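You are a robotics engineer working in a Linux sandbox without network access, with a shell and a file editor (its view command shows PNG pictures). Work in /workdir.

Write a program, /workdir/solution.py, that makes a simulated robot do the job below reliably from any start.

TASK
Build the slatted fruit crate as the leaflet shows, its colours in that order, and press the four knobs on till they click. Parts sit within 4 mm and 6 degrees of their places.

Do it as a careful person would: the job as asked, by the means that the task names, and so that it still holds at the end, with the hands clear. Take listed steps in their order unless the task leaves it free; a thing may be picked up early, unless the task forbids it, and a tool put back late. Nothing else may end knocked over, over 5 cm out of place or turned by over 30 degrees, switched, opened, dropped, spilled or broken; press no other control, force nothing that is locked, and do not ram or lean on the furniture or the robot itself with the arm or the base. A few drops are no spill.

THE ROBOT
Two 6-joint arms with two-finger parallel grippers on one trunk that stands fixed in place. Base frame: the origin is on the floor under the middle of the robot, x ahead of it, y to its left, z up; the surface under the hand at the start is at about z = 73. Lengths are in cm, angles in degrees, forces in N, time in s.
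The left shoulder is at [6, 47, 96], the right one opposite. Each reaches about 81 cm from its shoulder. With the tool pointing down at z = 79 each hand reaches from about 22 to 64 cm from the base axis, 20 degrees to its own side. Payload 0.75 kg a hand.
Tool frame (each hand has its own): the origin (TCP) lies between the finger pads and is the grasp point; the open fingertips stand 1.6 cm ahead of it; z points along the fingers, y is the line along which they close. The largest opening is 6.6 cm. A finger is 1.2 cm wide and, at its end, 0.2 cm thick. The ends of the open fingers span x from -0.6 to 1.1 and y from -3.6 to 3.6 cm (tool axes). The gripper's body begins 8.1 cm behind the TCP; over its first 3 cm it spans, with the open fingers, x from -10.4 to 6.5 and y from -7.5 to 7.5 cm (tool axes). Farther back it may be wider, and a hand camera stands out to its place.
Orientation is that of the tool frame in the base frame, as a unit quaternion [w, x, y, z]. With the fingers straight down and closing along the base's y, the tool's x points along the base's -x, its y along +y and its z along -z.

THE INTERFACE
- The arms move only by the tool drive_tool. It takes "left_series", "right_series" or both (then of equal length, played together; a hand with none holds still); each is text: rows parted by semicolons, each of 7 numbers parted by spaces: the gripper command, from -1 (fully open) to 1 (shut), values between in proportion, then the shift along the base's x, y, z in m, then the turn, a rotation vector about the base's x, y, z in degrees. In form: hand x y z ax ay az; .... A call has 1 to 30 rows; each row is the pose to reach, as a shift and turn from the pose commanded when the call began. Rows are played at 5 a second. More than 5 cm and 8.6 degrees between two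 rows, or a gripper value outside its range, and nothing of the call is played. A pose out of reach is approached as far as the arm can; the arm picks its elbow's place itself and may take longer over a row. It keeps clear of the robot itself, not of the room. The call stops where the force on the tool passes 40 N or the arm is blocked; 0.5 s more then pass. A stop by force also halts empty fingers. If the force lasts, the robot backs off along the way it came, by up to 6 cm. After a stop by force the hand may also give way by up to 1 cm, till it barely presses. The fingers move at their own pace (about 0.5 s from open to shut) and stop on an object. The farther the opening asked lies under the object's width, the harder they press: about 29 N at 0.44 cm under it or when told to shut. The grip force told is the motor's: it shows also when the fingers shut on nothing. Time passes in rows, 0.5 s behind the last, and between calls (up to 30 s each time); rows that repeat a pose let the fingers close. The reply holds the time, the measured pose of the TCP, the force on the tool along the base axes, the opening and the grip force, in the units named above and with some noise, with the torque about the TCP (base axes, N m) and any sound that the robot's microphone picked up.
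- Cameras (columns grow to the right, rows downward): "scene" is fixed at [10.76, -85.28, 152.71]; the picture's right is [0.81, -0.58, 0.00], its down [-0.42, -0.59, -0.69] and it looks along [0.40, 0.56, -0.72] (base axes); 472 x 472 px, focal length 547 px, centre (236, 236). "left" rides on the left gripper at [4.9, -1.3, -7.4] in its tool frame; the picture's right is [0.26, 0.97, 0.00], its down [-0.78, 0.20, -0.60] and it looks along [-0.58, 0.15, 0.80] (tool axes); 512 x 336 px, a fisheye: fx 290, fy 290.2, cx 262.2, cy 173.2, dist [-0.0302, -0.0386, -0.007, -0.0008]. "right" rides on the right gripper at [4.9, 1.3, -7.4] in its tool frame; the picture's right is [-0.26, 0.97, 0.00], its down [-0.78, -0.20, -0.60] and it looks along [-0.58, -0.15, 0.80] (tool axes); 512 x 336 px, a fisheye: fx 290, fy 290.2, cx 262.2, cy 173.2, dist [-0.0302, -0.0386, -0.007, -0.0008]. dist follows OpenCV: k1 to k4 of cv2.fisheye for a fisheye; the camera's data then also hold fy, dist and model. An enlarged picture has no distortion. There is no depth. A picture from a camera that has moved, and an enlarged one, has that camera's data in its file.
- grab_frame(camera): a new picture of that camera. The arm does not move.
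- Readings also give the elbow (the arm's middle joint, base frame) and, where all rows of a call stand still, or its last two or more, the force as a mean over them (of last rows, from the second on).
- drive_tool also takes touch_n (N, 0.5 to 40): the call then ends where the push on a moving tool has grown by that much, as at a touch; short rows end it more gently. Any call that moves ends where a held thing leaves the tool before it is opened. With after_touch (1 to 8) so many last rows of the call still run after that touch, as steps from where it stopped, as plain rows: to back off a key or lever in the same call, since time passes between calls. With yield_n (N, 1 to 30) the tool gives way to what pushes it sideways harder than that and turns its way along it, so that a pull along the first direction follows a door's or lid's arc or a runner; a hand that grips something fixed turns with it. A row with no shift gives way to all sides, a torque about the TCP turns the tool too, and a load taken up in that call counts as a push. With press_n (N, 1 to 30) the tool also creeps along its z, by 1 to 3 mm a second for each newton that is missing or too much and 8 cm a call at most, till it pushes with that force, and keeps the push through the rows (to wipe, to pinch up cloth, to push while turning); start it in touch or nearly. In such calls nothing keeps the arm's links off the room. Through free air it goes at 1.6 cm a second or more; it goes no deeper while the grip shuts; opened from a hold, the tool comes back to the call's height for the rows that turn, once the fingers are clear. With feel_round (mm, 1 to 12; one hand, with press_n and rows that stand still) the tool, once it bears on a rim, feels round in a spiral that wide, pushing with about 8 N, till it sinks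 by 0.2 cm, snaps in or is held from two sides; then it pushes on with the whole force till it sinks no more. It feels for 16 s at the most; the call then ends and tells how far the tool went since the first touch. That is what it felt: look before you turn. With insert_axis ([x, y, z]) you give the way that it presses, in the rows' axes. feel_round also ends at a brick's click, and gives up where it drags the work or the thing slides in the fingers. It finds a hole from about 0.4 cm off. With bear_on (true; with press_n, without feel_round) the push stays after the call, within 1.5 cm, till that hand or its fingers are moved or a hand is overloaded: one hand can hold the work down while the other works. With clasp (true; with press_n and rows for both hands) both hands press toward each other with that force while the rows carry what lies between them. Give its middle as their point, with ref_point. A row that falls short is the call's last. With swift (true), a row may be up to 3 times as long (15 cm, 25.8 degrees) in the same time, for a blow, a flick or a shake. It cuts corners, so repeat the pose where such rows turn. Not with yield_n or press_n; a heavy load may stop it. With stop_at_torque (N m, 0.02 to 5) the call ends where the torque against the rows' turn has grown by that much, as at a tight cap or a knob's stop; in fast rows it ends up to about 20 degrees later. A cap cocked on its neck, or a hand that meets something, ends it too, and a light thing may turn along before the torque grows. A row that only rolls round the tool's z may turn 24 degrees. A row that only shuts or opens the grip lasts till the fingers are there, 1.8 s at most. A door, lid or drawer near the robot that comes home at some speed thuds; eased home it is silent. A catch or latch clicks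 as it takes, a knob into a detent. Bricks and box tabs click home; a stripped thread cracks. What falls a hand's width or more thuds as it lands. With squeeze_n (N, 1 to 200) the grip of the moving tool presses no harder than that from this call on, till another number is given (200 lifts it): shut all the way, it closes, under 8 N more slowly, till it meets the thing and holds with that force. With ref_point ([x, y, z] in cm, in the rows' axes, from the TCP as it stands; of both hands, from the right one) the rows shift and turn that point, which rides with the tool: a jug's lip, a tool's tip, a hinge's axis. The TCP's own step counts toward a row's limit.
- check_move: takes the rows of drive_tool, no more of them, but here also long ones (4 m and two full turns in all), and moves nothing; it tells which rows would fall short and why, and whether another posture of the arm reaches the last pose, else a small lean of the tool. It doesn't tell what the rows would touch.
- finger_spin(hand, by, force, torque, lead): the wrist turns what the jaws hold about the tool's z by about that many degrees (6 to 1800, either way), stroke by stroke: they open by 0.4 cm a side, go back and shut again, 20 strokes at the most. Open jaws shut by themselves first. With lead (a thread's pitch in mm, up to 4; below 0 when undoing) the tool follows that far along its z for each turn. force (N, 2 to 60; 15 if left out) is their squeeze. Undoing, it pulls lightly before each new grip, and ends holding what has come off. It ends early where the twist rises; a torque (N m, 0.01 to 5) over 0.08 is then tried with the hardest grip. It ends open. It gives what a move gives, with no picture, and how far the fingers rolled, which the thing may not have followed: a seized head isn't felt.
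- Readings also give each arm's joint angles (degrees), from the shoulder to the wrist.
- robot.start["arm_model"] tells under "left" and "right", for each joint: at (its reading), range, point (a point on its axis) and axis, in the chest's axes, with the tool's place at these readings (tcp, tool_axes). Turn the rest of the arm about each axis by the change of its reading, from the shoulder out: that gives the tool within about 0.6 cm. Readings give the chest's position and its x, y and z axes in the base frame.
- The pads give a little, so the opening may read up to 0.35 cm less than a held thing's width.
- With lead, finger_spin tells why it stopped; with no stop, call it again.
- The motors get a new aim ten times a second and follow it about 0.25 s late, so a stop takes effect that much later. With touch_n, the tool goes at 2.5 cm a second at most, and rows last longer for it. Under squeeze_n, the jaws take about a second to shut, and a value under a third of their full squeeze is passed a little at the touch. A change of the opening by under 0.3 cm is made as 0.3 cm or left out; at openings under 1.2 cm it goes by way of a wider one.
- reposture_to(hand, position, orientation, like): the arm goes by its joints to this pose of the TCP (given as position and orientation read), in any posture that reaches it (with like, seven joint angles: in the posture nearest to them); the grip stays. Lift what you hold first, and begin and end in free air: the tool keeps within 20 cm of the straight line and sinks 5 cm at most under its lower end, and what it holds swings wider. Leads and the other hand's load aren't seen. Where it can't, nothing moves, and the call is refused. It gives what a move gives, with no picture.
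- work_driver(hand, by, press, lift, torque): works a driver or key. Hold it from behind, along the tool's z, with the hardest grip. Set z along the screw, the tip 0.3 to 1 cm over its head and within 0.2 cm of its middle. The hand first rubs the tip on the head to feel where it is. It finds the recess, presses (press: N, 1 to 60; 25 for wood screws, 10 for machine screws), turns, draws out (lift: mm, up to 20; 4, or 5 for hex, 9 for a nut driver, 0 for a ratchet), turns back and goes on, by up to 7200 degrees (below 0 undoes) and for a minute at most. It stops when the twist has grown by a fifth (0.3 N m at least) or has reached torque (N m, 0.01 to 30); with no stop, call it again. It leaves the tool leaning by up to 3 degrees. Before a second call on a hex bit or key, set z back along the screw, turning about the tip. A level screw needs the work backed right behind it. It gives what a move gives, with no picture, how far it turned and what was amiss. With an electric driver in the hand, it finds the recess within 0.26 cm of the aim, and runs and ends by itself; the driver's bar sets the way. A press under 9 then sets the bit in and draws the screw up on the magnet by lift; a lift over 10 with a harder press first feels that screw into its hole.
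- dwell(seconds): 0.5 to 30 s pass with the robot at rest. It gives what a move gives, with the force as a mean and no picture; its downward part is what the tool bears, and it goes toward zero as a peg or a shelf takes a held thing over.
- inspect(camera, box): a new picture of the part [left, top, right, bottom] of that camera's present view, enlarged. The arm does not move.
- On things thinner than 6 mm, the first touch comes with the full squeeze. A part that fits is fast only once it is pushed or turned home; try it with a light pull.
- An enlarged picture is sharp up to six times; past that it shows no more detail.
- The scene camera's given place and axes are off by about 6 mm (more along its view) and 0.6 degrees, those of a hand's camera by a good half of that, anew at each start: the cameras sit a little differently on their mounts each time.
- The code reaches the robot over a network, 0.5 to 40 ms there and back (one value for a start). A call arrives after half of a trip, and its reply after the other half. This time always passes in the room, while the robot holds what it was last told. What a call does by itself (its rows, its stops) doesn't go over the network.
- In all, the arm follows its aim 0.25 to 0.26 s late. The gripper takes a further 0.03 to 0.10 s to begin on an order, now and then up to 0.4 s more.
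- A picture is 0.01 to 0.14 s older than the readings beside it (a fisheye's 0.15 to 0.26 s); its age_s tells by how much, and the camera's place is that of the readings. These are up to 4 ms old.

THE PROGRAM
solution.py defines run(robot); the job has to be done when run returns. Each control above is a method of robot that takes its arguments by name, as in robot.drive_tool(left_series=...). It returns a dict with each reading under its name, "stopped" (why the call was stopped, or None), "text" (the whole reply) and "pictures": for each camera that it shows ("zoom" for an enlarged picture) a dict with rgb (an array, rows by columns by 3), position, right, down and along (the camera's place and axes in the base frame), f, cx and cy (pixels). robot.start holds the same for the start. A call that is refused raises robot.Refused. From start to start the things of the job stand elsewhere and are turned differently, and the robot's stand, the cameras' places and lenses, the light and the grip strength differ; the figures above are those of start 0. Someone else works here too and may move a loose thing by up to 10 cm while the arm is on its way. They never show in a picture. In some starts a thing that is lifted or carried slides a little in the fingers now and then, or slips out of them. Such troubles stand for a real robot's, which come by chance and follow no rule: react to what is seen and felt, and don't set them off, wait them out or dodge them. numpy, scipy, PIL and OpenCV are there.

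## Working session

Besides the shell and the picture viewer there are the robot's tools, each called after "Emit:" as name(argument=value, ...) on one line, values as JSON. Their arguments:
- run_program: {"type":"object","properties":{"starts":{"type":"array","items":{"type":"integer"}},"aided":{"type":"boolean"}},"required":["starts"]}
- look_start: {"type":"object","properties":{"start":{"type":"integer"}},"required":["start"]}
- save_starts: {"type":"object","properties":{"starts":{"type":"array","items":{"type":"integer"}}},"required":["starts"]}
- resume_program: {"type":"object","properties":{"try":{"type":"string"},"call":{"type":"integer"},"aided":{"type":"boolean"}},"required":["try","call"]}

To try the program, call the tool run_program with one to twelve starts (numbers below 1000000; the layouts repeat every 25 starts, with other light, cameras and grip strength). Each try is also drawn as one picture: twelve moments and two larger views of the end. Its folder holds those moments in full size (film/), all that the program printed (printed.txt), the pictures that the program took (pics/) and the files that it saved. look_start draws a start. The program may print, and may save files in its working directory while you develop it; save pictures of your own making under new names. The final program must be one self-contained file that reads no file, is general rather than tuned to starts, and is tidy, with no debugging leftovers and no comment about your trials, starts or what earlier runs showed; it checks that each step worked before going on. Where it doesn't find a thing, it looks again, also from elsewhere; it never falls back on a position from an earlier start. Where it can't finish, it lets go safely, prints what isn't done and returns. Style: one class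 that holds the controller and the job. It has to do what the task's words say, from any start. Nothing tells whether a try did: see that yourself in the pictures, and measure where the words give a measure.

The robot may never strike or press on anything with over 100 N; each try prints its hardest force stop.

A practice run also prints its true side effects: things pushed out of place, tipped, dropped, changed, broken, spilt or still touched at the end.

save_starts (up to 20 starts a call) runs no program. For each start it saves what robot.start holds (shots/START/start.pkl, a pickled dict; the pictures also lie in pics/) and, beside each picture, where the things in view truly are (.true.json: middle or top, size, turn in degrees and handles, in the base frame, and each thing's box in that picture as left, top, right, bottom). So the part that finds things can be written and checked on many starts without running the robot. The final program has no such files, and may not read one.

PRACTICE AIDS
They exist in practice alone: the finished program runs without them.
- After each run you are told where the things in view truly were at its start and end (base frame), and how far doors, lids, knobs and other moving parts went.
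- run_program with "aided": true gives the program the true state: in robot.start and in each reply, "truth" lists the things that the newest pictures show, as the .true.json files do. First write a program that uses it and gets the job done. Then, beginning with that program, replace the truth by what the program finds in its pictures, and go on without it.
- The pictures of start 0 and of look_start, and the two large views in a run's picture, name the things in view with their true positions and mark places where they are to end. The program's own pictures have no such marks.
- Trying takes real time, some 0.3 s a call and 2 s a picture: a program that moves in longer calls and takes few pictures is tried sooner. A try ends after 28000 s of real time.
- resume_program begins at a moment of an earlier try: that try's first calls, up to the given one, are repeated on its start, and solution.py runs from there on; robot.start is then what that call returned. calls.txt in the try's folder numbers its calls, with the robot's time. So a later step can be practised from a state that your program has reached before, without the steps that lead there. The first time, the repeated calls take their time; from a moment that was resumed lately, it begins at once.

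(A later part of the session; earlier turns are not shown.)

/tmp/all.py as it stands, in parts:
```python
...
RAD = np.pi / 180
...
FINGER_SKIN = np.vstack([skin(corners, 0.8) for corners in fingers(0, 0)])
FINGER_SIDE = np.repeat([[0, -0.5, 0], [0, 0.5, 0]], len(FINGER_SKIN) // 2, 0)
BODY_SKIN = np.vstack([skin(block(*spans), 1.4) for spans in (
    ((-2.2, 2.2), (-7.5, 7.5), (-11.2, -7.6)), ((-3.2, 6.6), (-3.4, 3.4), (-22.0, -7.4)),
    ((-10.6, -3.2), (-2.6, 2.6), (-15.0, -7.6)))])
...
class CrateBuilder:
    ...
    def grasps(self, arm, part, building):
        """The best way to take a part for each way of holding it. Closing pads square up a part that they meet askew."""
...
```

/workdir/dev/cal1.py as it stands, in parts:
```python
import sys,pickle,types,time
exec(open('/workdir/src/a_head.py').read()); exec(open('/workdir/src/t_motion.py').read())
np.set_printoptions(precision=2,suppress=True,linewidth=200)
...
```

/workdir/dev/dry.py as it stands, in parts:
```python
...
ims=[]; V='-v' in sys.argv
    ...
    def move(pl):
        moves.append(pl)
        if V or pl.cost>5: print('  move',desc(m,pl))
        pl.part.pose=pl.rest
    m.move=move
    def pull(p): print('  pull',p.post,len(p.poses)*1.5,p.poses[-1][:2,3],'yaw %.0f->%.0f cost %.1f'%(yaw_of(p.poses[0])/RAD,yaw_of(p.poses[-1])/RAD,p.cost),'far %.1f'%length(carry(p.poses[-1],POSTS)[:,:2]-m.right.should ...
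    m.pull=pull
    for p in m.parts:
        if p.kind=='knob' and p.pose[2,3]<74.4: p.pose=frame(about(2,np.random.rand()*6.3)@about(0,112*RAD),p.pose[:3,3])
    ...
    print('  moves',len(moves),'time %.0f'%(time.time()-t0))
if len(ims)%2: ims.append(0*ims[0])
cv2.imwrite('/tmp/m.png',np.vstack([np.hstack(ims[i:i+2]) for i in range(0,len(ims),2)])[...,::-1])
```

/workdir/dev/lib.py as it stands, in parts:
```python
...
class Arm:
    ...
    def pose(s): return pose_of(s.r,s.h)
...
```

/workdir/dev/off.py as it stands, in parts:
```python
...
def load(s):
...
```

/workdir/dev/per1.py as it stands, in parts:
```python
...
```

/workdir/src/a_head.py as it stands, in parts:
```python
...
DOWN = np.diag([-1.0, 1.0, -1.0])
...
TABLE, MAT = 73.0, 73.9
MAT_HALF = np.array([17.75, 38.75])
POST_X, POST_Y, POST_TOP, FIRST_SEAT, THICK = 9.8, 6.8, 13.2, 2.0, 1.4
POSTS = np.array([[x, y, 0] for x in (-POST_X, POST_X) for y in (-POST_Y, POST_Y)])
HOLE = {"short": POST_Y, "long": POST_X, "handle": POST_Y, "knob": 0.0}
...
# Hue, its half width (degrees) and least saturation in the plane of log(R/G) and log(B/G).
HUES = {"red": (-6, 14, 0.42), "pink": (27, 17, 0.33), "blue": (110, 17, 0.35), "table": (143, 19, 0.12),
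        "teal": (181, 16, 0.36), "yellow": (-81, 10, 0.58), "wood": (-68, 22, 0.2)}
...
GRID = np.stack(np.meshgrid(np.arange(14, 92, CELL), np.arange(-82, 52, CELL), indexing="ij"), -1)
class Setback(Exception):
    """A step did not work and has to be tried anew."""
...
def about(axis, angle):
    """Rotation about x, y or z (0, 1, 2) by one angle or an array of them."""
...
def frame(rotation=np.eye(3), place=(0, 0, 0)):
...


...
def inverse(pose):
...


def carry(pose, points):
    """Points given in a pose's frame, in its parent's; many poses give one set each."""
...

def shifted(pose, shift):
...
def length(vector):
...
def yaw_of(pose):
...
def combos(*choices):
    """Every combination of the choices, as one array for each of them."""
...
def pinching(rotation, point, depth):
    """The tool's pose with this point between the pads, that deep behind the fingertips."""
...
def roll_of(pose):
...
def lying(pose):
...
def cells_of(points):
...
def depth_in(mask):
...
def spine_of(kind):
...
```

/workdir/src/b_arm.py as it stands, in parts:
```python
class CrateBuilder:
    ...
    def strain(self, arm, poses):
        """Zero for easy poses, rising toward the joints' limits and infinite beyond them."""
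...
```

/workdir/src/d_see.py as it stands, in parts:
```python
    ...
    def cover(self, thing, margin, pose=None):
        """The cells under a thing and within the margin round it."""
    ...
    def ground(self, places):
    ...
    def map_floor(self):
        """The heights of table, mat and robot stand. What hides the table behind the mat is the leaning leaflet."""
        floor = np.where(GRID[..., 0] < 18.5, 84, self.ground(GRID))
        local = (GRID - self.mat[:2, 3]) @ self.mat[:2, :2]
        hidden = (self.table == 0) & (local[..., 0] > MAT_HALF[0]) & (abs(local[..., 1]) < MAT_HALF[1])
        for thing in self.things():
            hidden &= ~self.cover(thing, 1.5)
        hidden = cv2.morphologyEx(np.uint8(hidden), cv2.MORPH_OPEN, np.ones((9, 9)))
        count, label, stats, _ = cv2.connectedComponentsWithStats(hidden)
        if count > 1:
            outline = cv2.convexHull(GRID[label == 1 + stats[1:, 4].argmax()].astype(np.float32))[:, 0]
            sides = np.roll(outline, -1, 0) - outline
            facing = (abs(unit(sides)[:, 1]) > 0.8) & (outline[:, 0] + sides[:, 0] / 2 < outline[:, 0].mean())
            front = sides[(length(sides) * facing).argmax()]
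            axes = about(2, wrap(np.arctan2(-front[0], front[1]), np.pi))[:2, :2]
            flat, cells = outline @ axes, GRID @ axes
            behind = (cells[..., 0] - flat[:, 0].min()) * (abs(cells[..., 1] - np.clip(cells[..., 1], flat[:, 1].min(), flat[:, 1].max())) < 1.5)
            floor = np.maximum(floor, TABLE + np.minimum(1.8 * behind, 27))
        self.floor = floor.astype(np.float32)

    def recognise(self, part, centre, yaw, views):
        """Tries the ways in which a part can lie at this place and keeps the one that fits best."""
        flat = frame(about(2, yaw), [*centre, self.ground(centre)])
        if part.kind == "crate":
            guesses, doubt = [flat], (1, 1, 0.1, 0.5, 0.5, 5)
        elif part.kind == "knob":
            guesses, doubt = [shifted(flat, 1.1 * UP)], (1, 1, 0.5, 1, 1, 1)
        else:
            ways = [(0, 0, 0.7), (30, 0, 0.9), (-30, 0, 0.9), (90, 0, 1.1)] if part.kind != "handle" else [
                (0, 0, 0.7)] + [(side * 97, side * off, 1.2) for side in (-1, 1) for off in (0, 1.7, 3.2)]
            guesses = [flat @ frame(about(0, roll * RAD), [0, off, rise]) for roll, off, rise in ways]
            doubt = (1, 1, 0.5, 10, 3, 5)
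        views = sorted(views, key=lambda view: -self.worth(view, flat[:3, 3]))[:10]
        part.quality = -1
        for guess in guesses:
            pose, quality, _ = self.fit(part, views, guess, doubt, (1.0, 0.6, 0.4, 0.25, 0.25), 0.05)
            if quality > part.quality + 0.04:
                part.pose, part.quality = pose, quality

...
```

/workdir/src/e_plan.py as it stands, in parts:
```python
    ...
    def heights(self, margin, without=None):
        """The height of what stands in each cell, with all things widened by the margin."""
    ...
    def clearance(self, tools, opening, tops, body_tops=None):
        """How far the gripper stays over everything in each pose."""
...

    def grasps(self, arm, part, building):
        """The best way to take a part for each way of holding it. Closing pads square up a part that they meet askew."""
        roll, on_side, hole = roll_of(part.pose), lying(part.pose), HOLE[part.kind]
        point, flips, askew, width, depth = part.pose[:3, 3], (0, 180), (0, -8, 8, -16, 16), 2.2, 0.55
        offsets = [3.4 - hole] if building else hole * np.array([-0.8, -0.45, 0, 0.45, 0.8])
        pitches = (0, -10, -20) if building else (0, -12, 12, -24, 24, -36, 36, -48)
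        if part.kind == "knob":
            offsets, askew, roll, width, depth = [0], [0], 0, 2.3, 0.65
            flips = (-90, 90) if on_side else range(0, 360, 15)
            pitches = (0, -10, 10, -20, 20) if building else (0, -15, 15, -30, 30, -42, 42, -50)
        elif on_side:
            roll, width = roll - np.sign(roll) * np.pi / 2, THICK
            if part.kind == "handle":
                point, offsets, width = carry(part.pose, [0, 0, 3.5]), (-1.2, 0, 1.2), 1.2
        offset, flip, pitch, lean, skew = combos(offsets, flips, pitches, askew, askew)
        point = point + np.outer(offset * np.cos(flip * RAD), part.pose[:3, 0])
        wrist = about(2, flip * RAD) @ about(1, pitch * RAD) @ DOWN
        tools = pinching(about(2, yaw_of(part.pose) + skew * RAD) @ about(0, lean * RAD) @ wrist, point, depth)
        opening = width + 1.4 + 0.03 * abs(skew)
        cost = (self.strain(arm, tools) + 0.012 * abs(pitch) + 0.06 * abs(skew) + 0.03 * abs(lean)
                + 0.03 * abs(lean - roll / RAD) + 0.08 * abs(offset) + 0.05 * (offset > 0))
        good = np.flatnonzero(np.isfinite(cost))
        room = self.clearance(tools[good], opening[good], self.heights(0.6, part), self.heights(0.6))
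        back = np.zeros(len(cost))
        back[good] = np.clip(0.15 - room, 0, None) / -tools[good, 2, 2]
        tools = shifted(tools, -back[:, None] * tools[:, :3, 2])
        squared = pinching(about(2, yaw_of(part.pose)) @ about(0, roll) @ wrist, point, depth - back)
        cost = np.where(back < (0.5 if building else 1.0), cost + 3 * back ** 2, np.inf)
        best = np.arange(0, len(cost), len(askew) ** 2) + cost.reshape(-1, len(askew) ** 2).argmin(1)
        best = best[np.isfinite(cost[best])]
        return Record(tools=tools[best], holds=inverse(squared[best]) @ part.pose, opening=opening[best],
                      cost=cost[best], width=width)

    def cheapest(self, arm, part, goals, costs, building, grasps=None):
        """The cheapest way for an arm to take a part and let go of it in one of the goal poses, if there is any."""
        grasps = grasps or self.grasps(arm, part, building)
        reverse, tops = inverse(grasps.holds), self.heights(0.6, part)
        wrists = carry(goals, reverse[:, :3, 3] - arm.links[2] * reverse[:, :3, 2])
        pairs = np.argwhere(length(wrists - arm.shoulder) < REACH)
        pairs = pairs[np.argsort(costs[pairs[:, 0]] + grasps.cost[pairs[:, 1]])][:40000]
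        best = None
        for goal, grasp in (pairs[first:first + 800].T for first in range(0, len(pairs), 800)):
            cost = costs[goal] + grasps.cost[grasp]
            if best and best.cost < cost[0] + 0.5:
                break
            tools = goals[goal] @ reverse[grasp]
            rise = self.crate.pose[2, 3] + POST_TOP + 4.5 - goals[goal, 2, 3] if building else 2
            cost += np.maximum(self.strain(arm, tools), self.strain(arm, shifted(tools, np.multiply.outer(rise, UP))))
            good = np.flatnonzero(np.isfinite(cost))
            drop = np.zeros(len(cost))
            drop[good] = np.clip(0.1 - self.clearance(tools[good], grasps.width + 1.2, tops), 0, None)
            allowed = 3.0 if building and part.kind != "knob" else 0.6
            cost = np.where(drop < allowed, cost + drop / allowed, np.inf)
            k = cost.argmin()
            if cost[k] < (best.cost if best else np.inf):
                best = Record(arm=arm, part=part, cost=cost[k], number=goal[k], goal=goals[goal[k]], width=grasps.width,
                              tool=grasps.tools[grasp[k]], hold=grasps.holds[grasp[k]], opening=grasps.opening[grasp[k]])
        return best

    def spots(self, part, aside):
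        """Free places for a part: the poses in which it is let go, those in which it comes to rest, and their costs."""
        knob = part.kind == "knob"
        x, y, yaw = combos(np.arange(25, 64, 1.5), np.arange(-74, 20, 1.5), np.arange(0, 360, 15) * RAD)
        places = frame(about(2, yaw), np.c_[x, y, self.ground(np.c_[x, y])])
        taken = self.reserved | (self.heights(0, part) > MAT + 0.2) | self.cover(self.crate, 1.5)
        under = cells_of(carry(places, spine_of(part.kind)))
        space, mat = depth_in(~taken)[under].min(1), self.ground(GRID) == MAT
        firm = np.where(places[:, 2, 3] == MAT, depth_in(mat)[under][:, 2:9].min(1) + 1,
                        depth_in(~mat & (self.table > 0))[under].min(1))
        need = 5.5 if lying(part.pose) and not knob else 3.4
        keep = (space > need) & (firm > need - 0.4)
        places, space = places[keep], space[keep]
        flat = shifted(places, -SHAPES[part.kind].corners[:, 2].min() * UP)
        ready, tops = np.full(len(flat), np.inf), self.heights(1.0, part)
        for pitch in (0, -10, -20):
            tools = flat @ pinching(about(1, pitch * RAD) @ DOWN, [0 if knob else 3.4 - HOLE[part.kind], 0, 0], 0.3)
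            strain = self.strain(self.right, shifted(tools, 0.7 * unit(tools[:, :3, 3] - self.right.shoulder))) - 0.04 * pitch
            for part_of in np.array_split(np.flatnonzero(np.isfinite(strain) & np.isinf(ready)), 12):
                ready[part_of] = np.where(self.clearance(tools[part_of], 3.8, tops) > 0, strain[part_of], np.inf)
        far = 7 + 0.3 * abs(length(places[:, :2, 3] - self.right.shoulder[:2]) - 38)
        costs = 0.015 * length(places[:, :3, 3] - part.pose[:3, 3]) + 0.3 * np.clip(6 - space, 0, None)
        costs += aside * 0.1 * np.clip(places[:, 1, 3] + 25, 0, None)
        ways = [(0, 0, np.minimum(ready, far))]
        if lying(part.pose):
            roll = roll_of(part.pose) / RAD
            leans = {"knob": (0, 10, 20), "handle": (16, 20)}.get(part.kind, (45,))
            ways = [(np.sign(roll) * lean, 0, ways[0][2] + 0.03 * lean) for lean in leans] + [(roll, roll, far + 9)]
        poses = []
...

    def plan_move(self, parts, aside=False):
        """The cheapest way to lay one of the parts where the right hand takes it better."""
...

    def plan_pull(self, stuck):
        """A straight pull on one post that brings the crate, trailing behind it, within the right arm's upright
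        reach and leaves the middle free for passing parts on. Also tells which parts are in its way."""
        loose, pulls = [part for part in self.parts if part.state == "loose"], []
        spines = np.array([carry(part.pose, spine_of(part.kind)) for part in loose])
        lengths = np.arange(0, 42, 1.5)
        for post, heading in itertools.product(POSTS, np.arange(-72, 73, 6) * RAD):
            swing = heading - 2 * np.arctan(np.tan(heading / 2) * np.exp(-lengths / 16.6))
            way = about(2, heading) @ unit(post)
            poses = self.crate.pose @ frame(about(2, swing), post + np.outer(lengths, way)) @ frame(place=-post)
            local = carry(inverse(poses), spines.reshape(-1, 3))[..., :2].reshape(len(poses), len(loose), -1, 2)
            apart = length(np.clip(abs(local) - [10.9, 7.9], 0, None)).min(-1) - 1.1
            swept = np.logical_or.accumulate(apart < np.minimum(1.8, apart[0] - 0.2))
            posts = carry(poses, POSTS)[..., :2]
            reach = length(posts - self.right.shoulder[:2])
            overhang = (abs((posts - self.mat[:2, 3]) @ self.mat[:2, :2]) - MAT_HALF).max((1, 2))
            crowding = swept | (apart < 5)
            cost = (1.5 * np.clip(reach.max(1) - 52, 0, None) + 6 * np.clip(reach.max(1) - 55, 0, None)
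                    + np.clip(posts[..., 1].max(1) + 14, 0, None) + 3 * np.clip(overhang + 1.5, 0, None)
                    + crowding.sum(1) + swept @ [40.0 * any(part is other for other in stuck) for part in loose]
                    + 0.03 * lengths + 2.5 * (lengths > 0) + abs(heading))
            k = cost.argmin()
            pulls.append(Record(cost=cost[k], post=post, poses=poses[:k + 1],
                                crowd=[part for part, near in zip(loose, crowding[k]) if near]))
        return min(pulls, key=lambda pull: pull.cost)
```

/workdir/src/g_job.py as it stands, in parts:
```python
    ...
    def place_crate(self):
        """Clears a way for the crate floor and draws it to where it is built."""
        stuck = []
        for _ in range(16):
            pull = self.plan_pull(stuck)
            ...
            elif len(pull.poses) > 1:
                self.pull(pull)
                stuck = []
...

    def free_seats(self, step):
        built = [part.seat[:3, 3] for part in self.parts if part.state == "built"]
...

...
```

```bash
cd /workdir; python - <<'EOF'
p='src/e_plan.py'; s=open(p).read()
s=s[:s.index('    def plan_pull')]+'''    def plan_pull(self, stuck):
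        """The way of the crate floor to where the right hand reaches all posts upright and the middle stays free
        for passing parts on, and the parts that crowd it."""
        loose, start = [part for part in self.parts if part.state == "loose"], self.crate.pose
        x, y, swing = combos(np.arange(30, 53, 1.5), np.arange(-41, -13, 1.5), np.arange(-24, 25, 8) * RAD)
        steps = np.vstack([np.zeros(3), np.c_[x - start[0, 3], y - start[1, 3], swing]])
        paths = steps[:, None] * np.linspace(0, 1, 9)[:, None]
        paths = frame(about(2, paths[..., 2]) @ start[:3, :3], start[:3, 3] + paths * [1, 1, 0])
        posts, back = carry(paths[:, -1], POSTS)[..., :2], inverse(paths)
        reach = length(posts - self.right.shoulder[:2]).max(1)
        overhang = (abs((posts - self.mat[:2, 3]) @ self.mat[:2, :2]) - MAT_HALF).max((1, 2))
        cost = (np.clip(reach - 53, 0, None) + 6 * np.clip(reach - 56, 0, None) + 3 * np.clip(overhang + 2, 0, None)
                + 0.6 * np.clip(posts[..., 1].max(1) + 12, 0, None) + 0.03 * length(steps[:, :2]) + 2 * abs(steps[:, 2])
                + 3.5 * steps.any(1))
        crowding = []
        for part in loose:
            local = carry(back, carry(part.pose, spine_of(part.kind)))[..., :2]
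            apart = length(np.clip(abs(local) - [10.9, 7.9], 0, None)).min(-1) - 1.1
            swept = (apart < np.minimum(1.5, apart[:, :1] - 0.2)).any(1)
            crowding.append(swept | (apart[:, -1] < 4) & steps.any(1))
            cost += crowding[-1] + 40 * swept * any(part is other for other in stuck)
        best = cost.argmin()
        return Record(path=paths[best], needed=best > 0, crowd=[part for part, near in zip(loose, crowding) if near[best]])

    def plan_crate_grip(self, path):
        """The right tool's pose in the crate's frame, with the fingers round one of the floor's beams."""
        side, offset, flip, pitch, lean = combos((-1, 1), np.arange(-10, 10.1, 1), (0, 180), range(-40, 41, 10), range(-30, 31, 10))
        grips = pinching(about(0, lean * RAD) @ about(2, flip * RAD) @ about(1, pitch * RAD) @ DOWN,
                         np.c_[offset, side * POST_Y, 1.3 + 0 * side], 0.3)
        cost = self.strain(self.right, path[::4, None] @ grips).max(0) + 0.08 * abs(lean) + 0.02 * abs(pitch) + 0.05 * abs(offset)
        good = np.flatnonzero(np.isfinite(cost))
        room = self.clearance(path[0] @ grips[good], 4.2, self.heights(0.3), self.heights(0.7))
        cost = np.where(room > -0.35, cost[good] + 3 * np.clip(0.1 - room, 0, None), np.inf)
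        if not np.isfinite(cost).any():
            raise Setback("the crate floor cannot be gripped")
        return shifted(grips[good[cost.argmin()]], max(0, 0.1 - room[cost.argmin()]) * UP)

'''
open(p,'w').write(s)
p='src/g_job.py'; s=open(p).read()
a=s.index('        stuck = []'); b=s.index('    def free_seats')
s=s[:a]+'''        stuck, pull = [], self.plan_pull([])
        while pull.needed:
            self.reserved = np.any([self.cover(self.crate, 0, pose) for pose in pull.path], 0)
            self.reserved |= self.cover(self.crate, 4, pull.path[-1])
            for part in sorted(pull.crowd, key=lambda part: part.pose[1, 3]):
                if not any(part is other for other in stuck):
                    plan = self.plan_move([part], aside=True)
                    if plan is None:
                        stuck.append(part)
                        break
                    self.move(plan)
            else:
                self.pull(pull.path)
                stuck = []
            pull = self.plan_pull(stuck)
        self.reserved[:] = False

'''+s[b:]
open(p,'w').write(s)
p='dev/dry.py'; s=open(p).read()
a=s.index("    def pull(p)"); b=s.index("    m.pull=pull")
s=s[:a]+'''    def pull(p):
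        g=m.plan_crate_grip(p); print('  pull',p[0][:2,3],p[-1][:2,3],'yaw %.0f->%.0f'%(yaw_of(p[0])/RAD,yaw_of(p[-1])/RAD),'far %.1f'%length(carry(p[-1],POSTS)[:,:2]-m.right.shoulder[:2]).max(),'grip',g[:3,3],g[:3,2],'after',len(moves)); m.crate.pose=p[-1]
'''+s[b:]
open(p,'w').write(s)
EOF
export OMP_NUM_THREADS=1; time python dev/dry.py 0 2 3 5 6 8 9 11
```

```text
start 0
  pull [ 57.07 -19.92] [ 40.5 -23. ] yaw 85->93 far 53.2 grip [5.71 6.8  2.66] [ 0.5   0.   -0.87] after 4
  SETBACK no red knob part can be reached
  moves 7 time 3
start 2
  pull [ 46.92 -14.74] [ 43.5 -24.5] yaw 90->114 far 52.4 grip [-1.95  6.8   2.67] [-0.34  0.   -0.94] after 4
  moves 8 time 3
start 3
  pull [ 50.52 -15.77] [ 48. -20.] yaw 89->113 far 58.9 grip [1.95 6.8  2.67] [ 0.34  0.   -0.94] after 0
  move r short/wood from [ 36. -25.] tilt 48 off -6.3 -> [60. -2.] yaw   75 roll   0 tilt 48 cost 22.8
  pull [ 48. -20.] [ 37.5 -21.5] yaw 113->89 far 52.1 grip [ 1.95 -6.8   2.67] [ 0.34  0.   -0.94] after 3
  SETBACK no wood short part can be reached
  moves 6 time 4
start 5
  pull [ 62.96 -12.67] [ 52.5 -24.5] yaw 86->110 far 60.1 grip [1.95 7.04 2.64] [ 0.34 -0.16 -0.93] after 5
  move r handle/teal from [ 37. -24.] tilt 36 off  6.7 -> [61. -5.] yaw -165 roll   0 tilt 36 cost 21.4
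  pull [ 52.5 -24.5] [ 46.5 -24.5] yaw 110->118 far 54.1 grip [-1.95  6.8   2.67] [-0.34  0.   -0.94] after 6
  move l long/blue from [66. 15.] tilt 25 off  8.9 -> [43. -0.] yaw  180 roll   0 tilt 23 cost 19.5
  build r long/yellow from [38. 16.] tilt 20 off -6.4 -> [ 40. -28.] yaw  118 roll  -0 tilt 20 cost 3.1
  SETBACK no teal handle part can be reached
  moves 13 time 6
start 6
  pull [50.05 -9.72] [ 39. -23.] yaw 177->177 far 52.7 grip [-1.95  6.8   2.67] [-0.34  0.   -0.94] after 5
  SETBACK no red knob part can be reached
  moves 9 time 4
start 8
  pull [60.4  -5.91] [ 36. -14.] yaw 8->-0 far 56.3 grip [-10.51   6.58   2.99] [ 0.64  0.13 -0.75] after 8
  move r short/wood from [ 42. -42.] tilt 36 off -1.1 -> [ 62. -14.] yaw   45 roll   0 tilt 36 cost 5.4
  move r short/wood from [ 39. -35.] tilt 36 off -0.4 -> [58. -4.] yaw   45 roll   0 tilt 36 cost 8.9
  move r short/wood from [ 60. -10.] tilt 36 off -5.9 -> [ 62. -12.] yaw   75 roll   0 tilt 36 cost 19.7
  move l short/wood from [38. -6.] tilt 12 off -5.3 -> [49.  6.] yaw -105 roll   0 tilt 12 cost 20.5
  pull [ 36. -14.] [ 42. -23.] yaw -0->-0 far 55.2 grip [1.95 6.8  2.67] [ 0.34  0.   -0.94] after 15
  SETBACK no blue long part can be reached
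  moves 16 time 6
start 9
  pull [ 52.29 -14.09] [ 39. -23.] yaw 90->90 far 52.2 grip [-1.95  6.8   2.67] [-0.34  0.   -0.94] after 5
  build r long/blue from [45. 12.] tilt 21 off -6.5 -> [ 46. -23.] yaw   90 roll   0 tilt 20 cost 3.9
  moves 10 time 3
start 11
  pull [ 52.16 -14.53] [ 42. -20.] yaw 89->113 far 54.5 grip [-1.95  6.8   2.67] [-0.34  0.   -0.94] after 8
  build r long/blue from [45. 12.] tilt 21 off -6.5 -> [ 36. -23.] yaw  -67 roll   0 tilt 20 cost 3.8
  move l long/blue from [64.  5.] tilt 49 off  8.9 -> [ 55. -12.] yaw  105 roll   0 tilt 48 cost 8.3
  move r handle/teal from [ 69. -55.] tilt 37 off -1.8 -> [ 48. -46.] yaw  120 roll  20 tilt 74 cost 5.2
  moves 12 time 4
real	0m33.612s
user	0m31.668s
sys	0m1.254s
```

View /tmp/m.png

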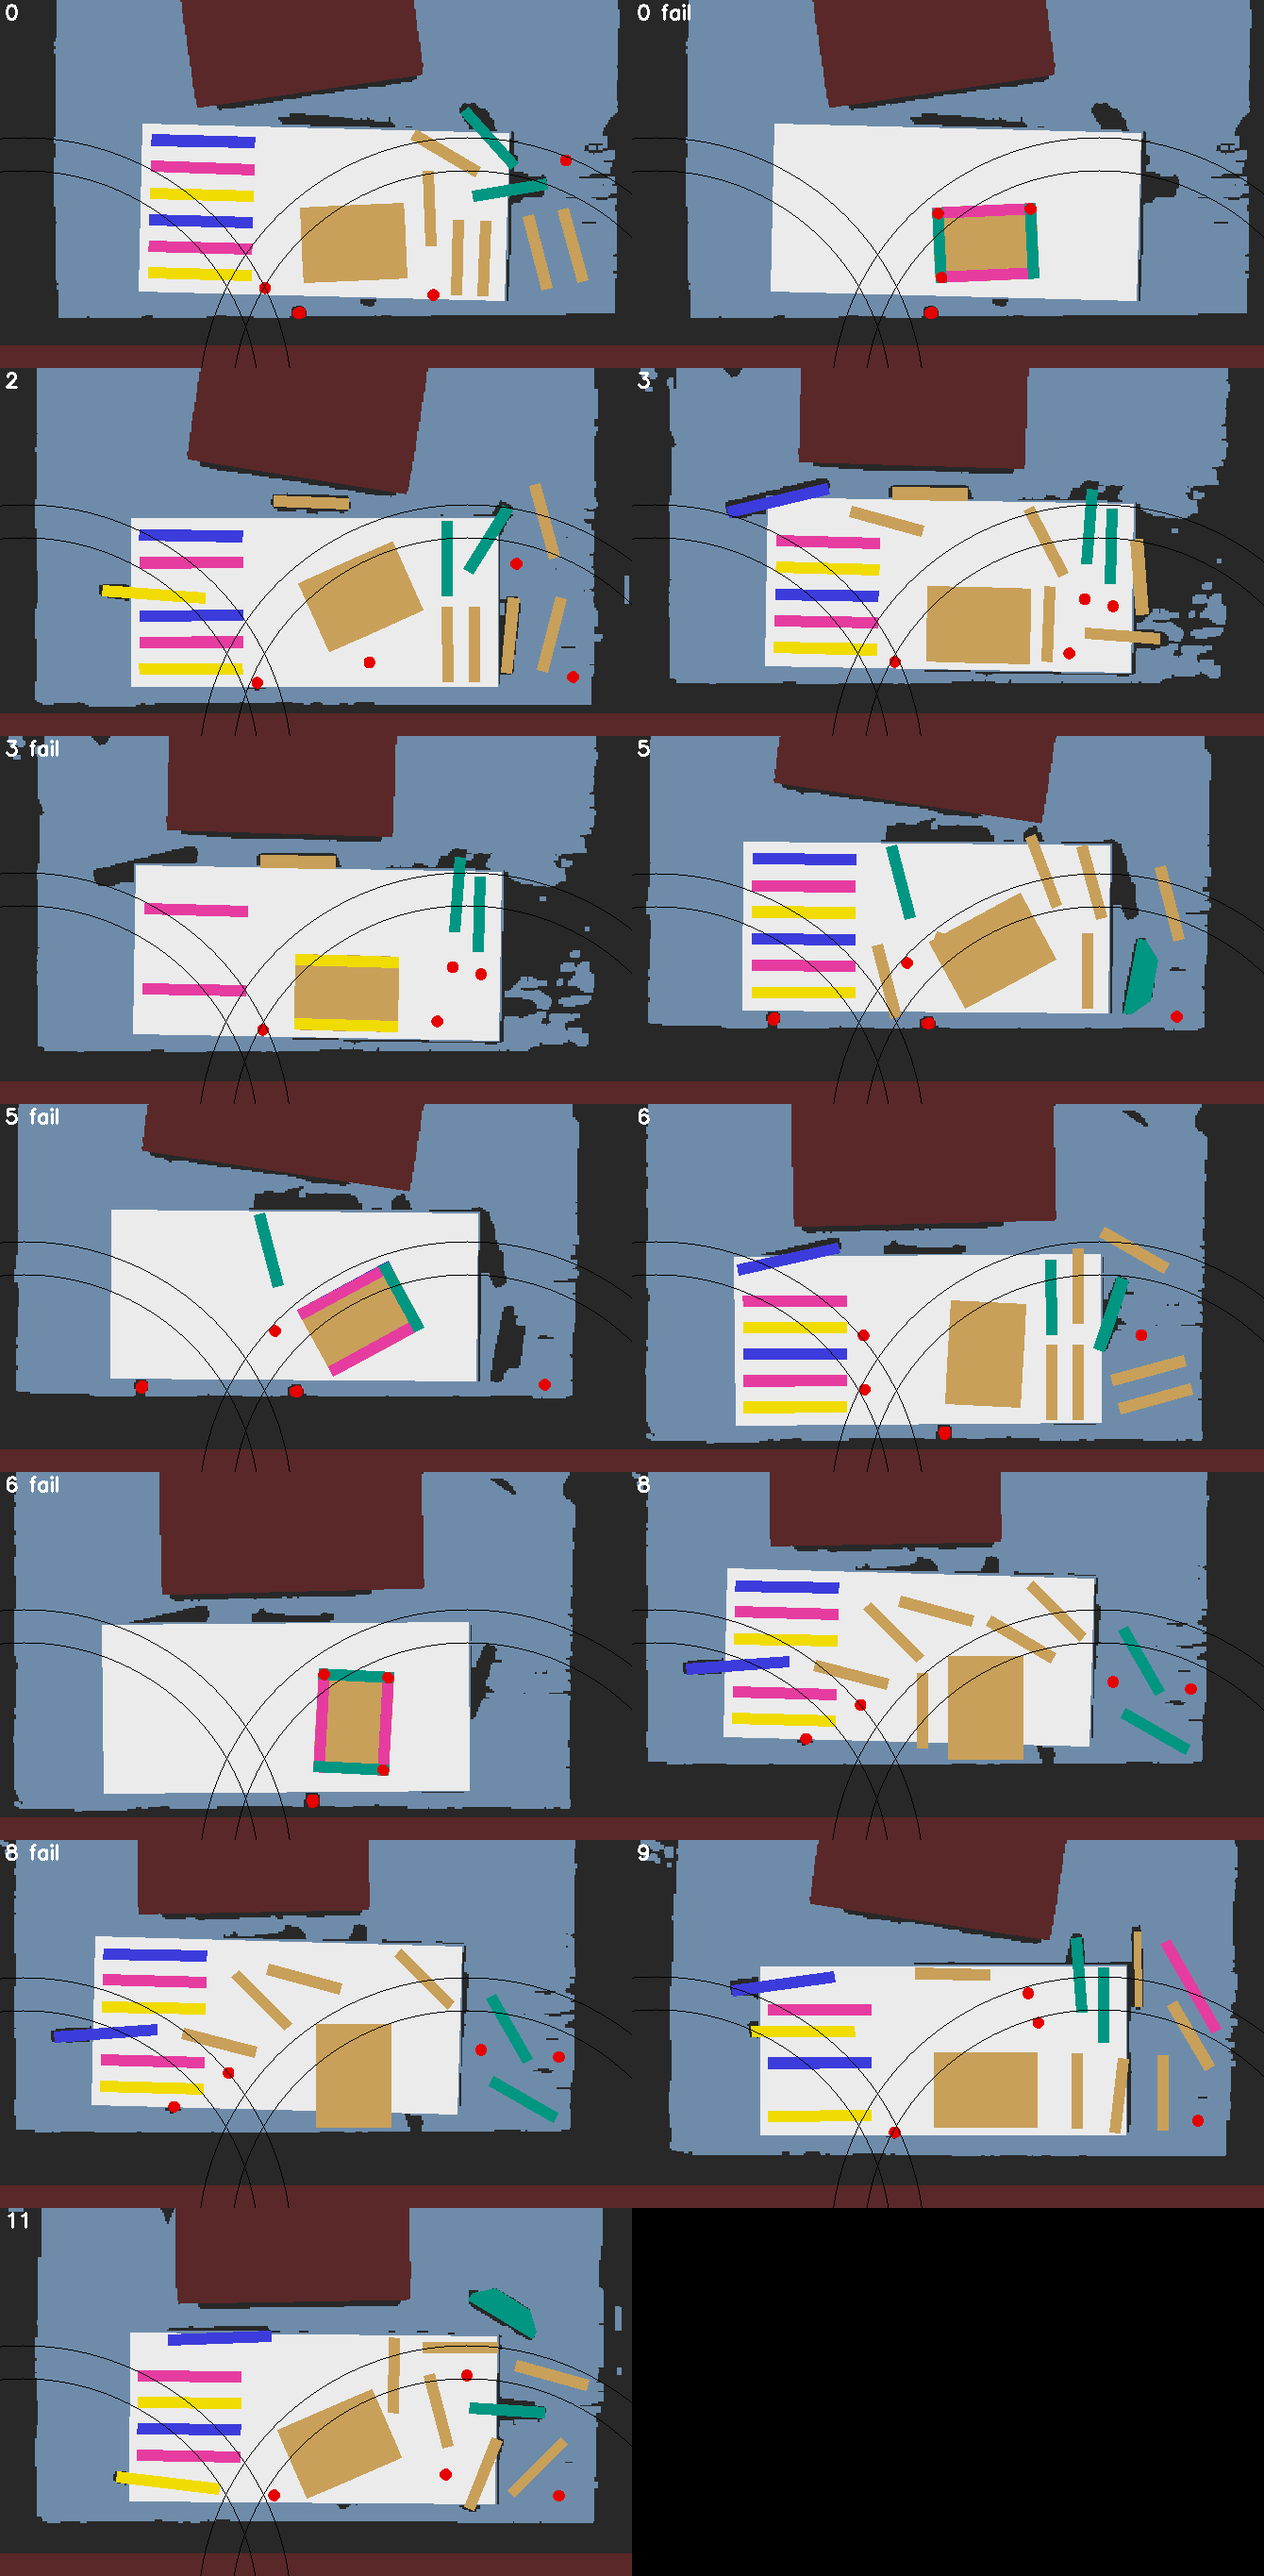

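```bash
cd /workdir; cat > /tmp/a.py <<'EOF'
exec(open('/workdir/dev/off.py').read())
d,views,st=pickle.load(open(f'/tmp/map3.pkl','rb')); m=CrateBuilder.__new__(CrateBuilder); m.__dict__=d
cv2.imwrite('/tmp/m.png',np.hstack([st['pictures']['scene']['rgb'][136:],views[15].rgb,views[17].rgb])[...,::-1])
p=max((p for p in m.parts if p.kind=='short'),key=lambda p:p.pose[0,3]-abs(p.pose[1,3]+10))
print(p.pose[:3,3],roll_of(p.pose)/RAD,yaw_of(p.pose)/RAD,m.mat[:2,3])
m.crate.pose=shifted(m.crate.pose,[-13,-6,0])
oc=m.clearance
def cl(t,o,a,b=None):
    if len(t): 
        f=m.room(carry(t, FINGER_SKIN + np.multiply.outer(o, FINGER_SIDE)),a); bb=m.room(carry(t,BODY_SKIN),b)
        print(len(t)); print(np.c_[t[:,:3,3],t[:,:3,2],f,bb][:30])
    return oc(t,o,a,b)
m.clearance=cl
g=m.grasps(m.right,p,False); print(g.cost)
EOF
OMP_NUM_THREADS=1 python /tmp/a.py; ls shots
```

```text
[ 65.33 -11.24  74.12] 27.87276234013158 89.37423702254053 [ 46.   -15.33]
36
[[ 64.96 -16.72  75.21   0.26   0.4   -0.88  -1.05   4.29]
 [ 64.96 -16.68  75.21   0.31   0.36  -0.88  -1.09   4.29]
 [ 64.96 -16.63  75.21   0.36   0.32  -0.88  -1.12   4.29]
 [ 65.08 -16.93  75.21   0.2    0.56  -0.8   -0.86   2.92]
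 [ 65.05 -16.9   75.21   0.28   0.53  -0.8   -0.88   2.92]
 [ 64.97 -16.95  75.18   0.23   0.59  -0.78  -1.1    2.36]
 [ 64.93 -16.91  75.18   0.31   0.55  -0.78  -1.13   2.36]
 [ 64.9  -16.86  75.18   0.38   0.5   -0.78  -1.16   2.36]
 [ 65.   -17.12  75.13   0.3    0.69  -0.66  -0.89   0.8 ]
 [ 64.92 -17.13  75.1    0.29   0.71  -0.64  -1.14   0.31]
 [ 64.86 -17.08  75.1    0.39   0.66  -0.64  -1.18   0.31]
 [ 64.99 -14.3   75.21   0.31   0.36  -0.88  -1.09   4.29]
 [ 64.99 -14.25  75.21   0.36   0.32  -0.88  -1.12   4.29]
 [ 65.07 -14.52  75.21   0.28   0.53  -0.8   -0.87   2.92]
 [ 64.96 -14.53  75.18   0.31   0.55  -0.78  -1.13   2.36]
 [ 64.93 -14.48  75.18   0.38   0.5   -0.78  -1.16   2.36]
 [ 65.02 -14.74  75.13   0.3    0.69  -0.66  -0.89   0.8 ]
 [ 64.95 -14.75  75.1    0.29   0.71  -0.64  -1.14   0.31]
 [ 64.89 -14.7   75.1    0.39   0.66  -0.64  -1.18   0.31]
 [ 64.96 -11.42  75.18   0.38   0.5   -0.78  -1.16   2.37]
 [ 64.92 -11.64  75.1    0.39   0.66  -0.64  -1.18   0.31]
 [ 64.9  -12.11  74.7    0.38   0.5   -0.78  -1.19   0.01]
 [ 64.96 -15.07  74.88   0.31   0.36  -0.88  -1.1    2.79]
 [ 64.86 -15.02  74.88   0.36   0.32  -0.88  -1.13   2.79]
 [ 64.95 -15.19  74.72   0.28   0.53  -0.8   -0.9    0.38]
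 [ 64.99 -15.22  74.7    0.31   0.55  -0.78  -1.15   0.01]
 [ 64.87 -15.17  74.7    0.38   0.5   -0.78  -1.19   0.01]
 [ 64.94 -17.43  74.9    0.24   0.35  -0.9   -0.84   3.25]
 [ 65.05 -17.49  74.88   0.26   0.4   -0.88  -1.07   1.39]
 [ 64.94 -17.45  74.88   0.31   0.36  -0.88  -1.1    2.79]]
[]
0
1
10
11
2
3
4
5
6
7
8
9
```

View /tmp/m.png

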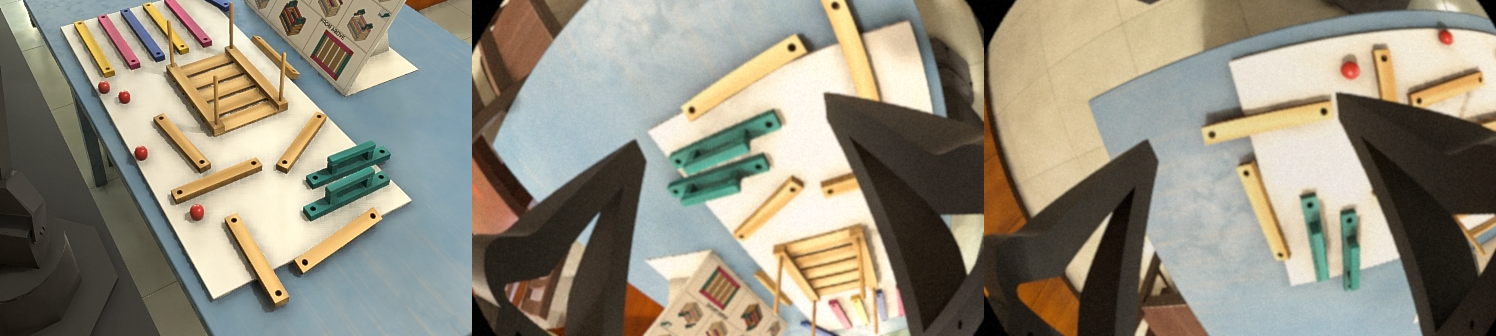

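```bash
cd /workdir; python - <<'EOF'
p='src/a_head.py'; s=open(p).read()
s=s.replace('"table": (143, 19, 0.12)','"table": (143, 19, 0.09)')
open(p,'w').write(s)
p='src/d_see.py'; s=open(p).read()
s=s.replace('''        self.floor = floor.astype(np.float32)
''','''        self.floor = floor.astype(np.float32)
        _, label, stats, _ = cv2.connectedComponentsWithStats(cv2.morphologyEx(self.table, cv2.MORPH_OPEN, np.ones((9, 9))))
        outline = cv2.convexHull(np.int32(np.argwhere(label == 1 + stats[1:, 4].argmax())[:, ::-1]))
        self.table = cv2.fillConvexPoly(0 * self.table, outline, 1)
''')
open(p,'w').write(s)
p='src/e_plan.py'; s=open(p).read()
a=s.index('    def grasps'); b=s.index('    def cheapest')
s=s[:a]+'''    def grasps(self, arm, part, building):
        """The best way to take a part for each way of holding it. Closing pads square up a part that they meet askew."""
        roll, on_side, hole = roll_of(part.pose), lying(part.pose), HOLE[part.kind]
        point, flips, width, height, depth = part.pose[:3, 3], (0, 180), 2.2, THICK, 0.55
        offsets = [3.4 - hole] if building else hole * np.array([-0.8, -0.45, 0, 0.45, 0.8])
        pitches = (0, -10, -20) if building else (0, -12, 12, -24, 24, -36, 36, -48)
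        leans, skews = ([0], [0]) if building else (range(-16, 17, 8), range(-32, 33, 8))
        if part.kind == "knob":
            offsets, leans, skews, roll, width, height, depth = [0], [0], [0], 0, 2.3, 0.6, 0.65
            flips = (-90, 90) if on_side else range(0, 360, 15)
            pitches = (0, -10, 10, -20, 20, -30) if building else (0, -15, 15, -30, 30, -42, 42, -50)
        elif on_side:
            roll, width, height = roll - np.sign(roll) * np.pi / 2, THICK, 2.2
            if part.kind == "handle":
                point, offsets, width, height = carry(part.pose, [0, 0, 3.5]), (-1.2, 0, 1.2), 1.2, 1.4
        offset, flip, pitch, lean, skew = combos(offsets, flips, pitches, leans, skews)
        point = point + np.outer(offset * np.cos(flip * RAD), part.pose[:3, 0])
        wrist = about(2, flip * RAD) @ about(1, pitch * RAD) @ DOWN
        tools = pinching(about(2, yaw_of(part.pose) + skew * RAD) @ about(0, lean * RAD) @ wrist, point, depth)
        opening, askew = width + 1.4 + 0.04 * abs(skew), abs(lean * RAD - roll)
        cost = (self.strain(arm, tools) + 0.015 * abs(pitch) + 0.07 * abs(skew) + 0.02 * abs(lean) + 3 * askew
                + 0.08 * abs(offset) + 0.05 * (offset > 0))
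        good = np.flatnonzero(np.isfinite(cost) & (askew < (0.1 if building else 0.6)))
        room = self.clearance(tools[good], opening[good], self.heights(0.6, part), self.heights(0.6))
        back = np.full(len(cost), 9.0)
        back[good] = np.clip(0.15 - room, 0, None) / -tools[good, 2, 2]
        tools = shifted(tools, -back[:, None] * tools[:, :3, 2])
        squared = pinching(about(2, yaw_of(part.pose)) @ about(0, roll) @ wrist, point, depth - back)
        bite = ((depth - back) * np.cos(pitch * RAD) + 0.4 * abs(np.sin(pitch * RAD))
                + (height * np.cos(askew) - width * np.sin(askew)) / 2)
        cost = np.where(bite > (0.65 if building else 0.25), cost + 8 * np.clip(0.9 - bite, 0, None), np.inf)
        variants = len(leans) * len(skews)
        best = np.arange(0, len(cost), variants) + cost.reshape(-1, variants).argmin(1)
        best = best[np.isfinite(cost[best])]
        return Record(tools=tools[best], holds=inverse(squared[best]) @ part.pose, opening=opening[best],
                      cost=cost[best], width=width)

'''+s[b:]
old=s[s.index('        space, mat = depth_in'):s.index('        flat = shifted(places')]
s=s.replace(old,'''        space, mat = depth_in(~taken)[under], self.ground(GRID) == MAT
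        firm = np.where(places[:, 2, 3:] == MAT, depth_in(mat)[under] + np.r_[9, 9, 7 * [1], 9, 9],
                        depth_in(~mat & (self.table > 0))[under])
        space = np.minimum(space, firm + 0.4)
        keep = space.min(1) > (5.5 if lying(part.pose) and not knob else 3.4)
        places, space = places[keep], np.minimum(space[keep], 7).mean(1)
''')
old=s[s.index('        costs = 0.015 * length(places'):s.index('        ways = [(0, 0')]
s=s.replace(old,'''        costs = 0.015 * length(places[:, :3, 3] - part.pose[:3, 3])
        if aside:
            costs += 0.7 * space + 2 * (places[:, 1, 3] > -22) * (not knob)
        else:
            costs -= 0.3 * space
''')
a=s.index('    def plan_pull'); b=s.index('    def plan_crate_grip')
s=s[:a]+'''    def plan_pull(self, stuck):
        """The way of the crate floor to where the right hand reaches all posts upright and the middle stays free
        for passing parts on, and the parts that crowd it."""
        loose, start = [part for part in self.parts if part.state == "loose"], self.crate.pose
        x, y, swing = combos(np.arange(30, 53, 1.5), np.arange(-35, -13, 1.5), np.arange(-90, 91, 10) * RAD)
        steps = np.vstack([np.zeros(3), np.c_[x - start[0, 3], y - start[1, 3], swing]])
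        paths = steps[:, None] * np.linspace(0, 1, 9)[:, None]
        paths = frame(about(2, paths[..., 2]) @ start[:3, :3], start[:3, 3] + paths * [1, 1, 0])
        posts, back, moved = carry(paths[:, -1], POSTS), inverse(paths), steps.any(1)
        second, farthest = np.sort(length(posts[..., :2] - self.right.shoulder[:2]))[:, 2:].T
        overhang = (abs(carry(inverse(self.mat), posts)[..., :2]) - MAT_HALF).max((1, 2))
        excess = np.array([farthest - 54, farthest - 59, second - 54, overhang + 1.5, posts[..., 1].max(1) + 12])
        cost = [0.6, 6, 3, 4, 0.6] @ np.clip(excess, 0, None) + 0.03 * length(steps[:, :2]) + 2 * abs(steps[:, 2]) + 6 * moved
        cost += 60 * (self.floor[cells_of(carry(paths, 1.2 * POSTS))] > MAT + 0.1)[:, 1:].any((1, 2)) * moved
        crowding = []
        for part in loose:
            local = carry(back, carry(part.pose, spine_of(part.kind)))[..., :2]
            apart = length(np.clip(abs(local) - [10.9, 7.9], 0, None)).min(-1) - 1.1
            swept = (apart < np.minimum(1.5, apart[:, :1] - 0.2)).any(1)
            margin = 12 if lying(part.pose) else {"short": 2.5, "knob": 4.5}.get(part.kind, 6)
            crowding.append(swept | (apart[:, -1] < margin) & moved)
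            cost += crowding[-1] * (0.7 if part.kind == "knob" else 1.3) + 40 * swept * any(part is other for other in stuck)
        for best in np.argsort(cost)[:60]:
            grip = self.plan_crate_grip(paths[best]) if best else np.eye(4)
            if grip is not None:
                return Record(path=paths[best], grip=grip, needed=best > 0,
                              crowd=[part for part, near in zip(loose, crowding) if near[best]])
        raise Setback("the crate floor cannot be gripped")

'''+s[b:]
s=s.replace('''        if not np.isfinite(cost).any():
            raise Setback("the crate floor cannot be gripped")
        return shifted''','''        if np.isfinite(cost).any():
            return shifted''')
s=s.replace('''        room = self.clearance(path[0] @ grips[good], 4.2, self.heights(0.3), self.heights(0.7))''','''        room = self.clearance(path[0] @ grips[good], 4.2, self.heights(0.3), self.heights(0.7))''')
open(p,'w').write(s)
p='src/g_job.py'; s=open(p).read()
s=s.replace('self.pull(pull.path)','self.pull(pull)').replace("self.cover(self.crate, 4, pull.path[-1])","self.cover(self.crate, 0.5 if part.kind == 'short' else 4, pull.path[-1])")
a=s.index('            self.reserved = np.any'); b=s.index("                    plan = self.plan_move([part], aside=True)")
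s=s[:a]+'''            corridor = np.any([self.cover(self.crate, 0, pose) for pose in pull.path], 0)
            for part in sorted(pull.crowd, key=lambda part: (part.kind == "knob", part.pose[1, 3])):
                if not any(part is other for other in stuck):
                    self.reserved = corridor | self.cover(self.crate, 0.5 if part.kind == "short" else 4, pull.path[-1])
'''+s[b:]
open(p,'w').write(s)
p='dev/dry.py'; s=open(p).read()
s=s.replace("g=m.plan_crate_grip(p);","g,p=p.grip,p.path;").replace("pl.cost>5","pl.cost>7")
s=s.replace("cv2.imwrite('/tmp/m.png',np.vstack([np.hstack(ims[i:i+2]) for i in range(0,len(ims),2)])[...,::-1])","ims+=[0*ims[0]]*(-len(ims)%3); cv2.imwrite('/tmp/m.png',cv2.resize(np.vstack([np.hstack(ims[i:i+3]) for i in range(0,len(ims),3)]),None,fx=.62,fy=.62,interpolation=cv2.INTER_AREA)[...,::-1])").replace("if len(ims)%2: ims.append(0*ims[0])\n","")
open(p,'w').write(s)
EOF
export OMP_NUM_THREADS=1; (python dev/per1.py 0 2 3 5 & python dev/per1.py 6 8 9 11; wait) | grep -c start; time python dev/dry.py 0 2 3 5 6 8 9 11
```

```text
8
start 0
  move r knob/red from [ 26. -11.] tilt  0 off -0.0 -> [ 40. -65.] yaw   30 roll 112 tilt  0 cost 20.5
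  pull [ 57.07 -19.92] [ 40.5 -23. ] yaw 85->85 far 53.6 grip [5.71 6.8  2.66] [ 0.5   0.   -0.87] after 5
  SETBACK no red knob part can be reached
  moves 9 time 4
start 2
  pull [ 46.92 -14.74] [ 39.  -21.5] yaw 90->90 far 53.2 grip [1.95 6.8  2.67] [ 0.34  0.   -0.94] after 4
  moves 8 time 3
start 3
  pull [ 50.52 -15.77] [ 39.  -21.5] yaw 89->89 far 53.2 grip [1.95 6.8  2.67] [ 0.34  0.   -0.94] after 3
  moves 8 time 3
start 5
  pull [ 62.96 -12.67] [ 43.5 -27.5] yaw 86->86 far 53.4 grip [1.95 6.8  2.67] [ 0.34  0.   -0.94] after 6
  SETBACK no red knob part can be reached
  moves 15 time 5
start 6
  pull [50.05 -9.72] [ 37.5 -18.5] yaw 177->177 far 54.3 grip [-1.95  6.8   2.67] [-0.34  0.   -0.94] after 4
  moves 9 time 4
start 8
  pull [60.4  -5.91] [ 43.5 -23. ] yaw 8->88 far 55.9 grip [-10.51   6.58   2.99] [ 0.64  0.13 -0.75] after 6
  moves 13 time 5
start 9
  pull [ 52.29 -14.09] [ 39.  -21.5] yaw 90->90 far 53.2 grip [1.95 6.8  2.67] [ 0.34  0.   -0.94] after 4
  moves 10 time 4
start 11
  pull [ 52.16 -14.53] [ 39.  -21.5] yaw 89->89 far 53.2 grip [1.95 6.8  2.67] [ 0.34  0.   -0.94] after 6
  moves 11 time 4
real	0m32.269s
user	0m30.741s
sys	0m1.528s
```

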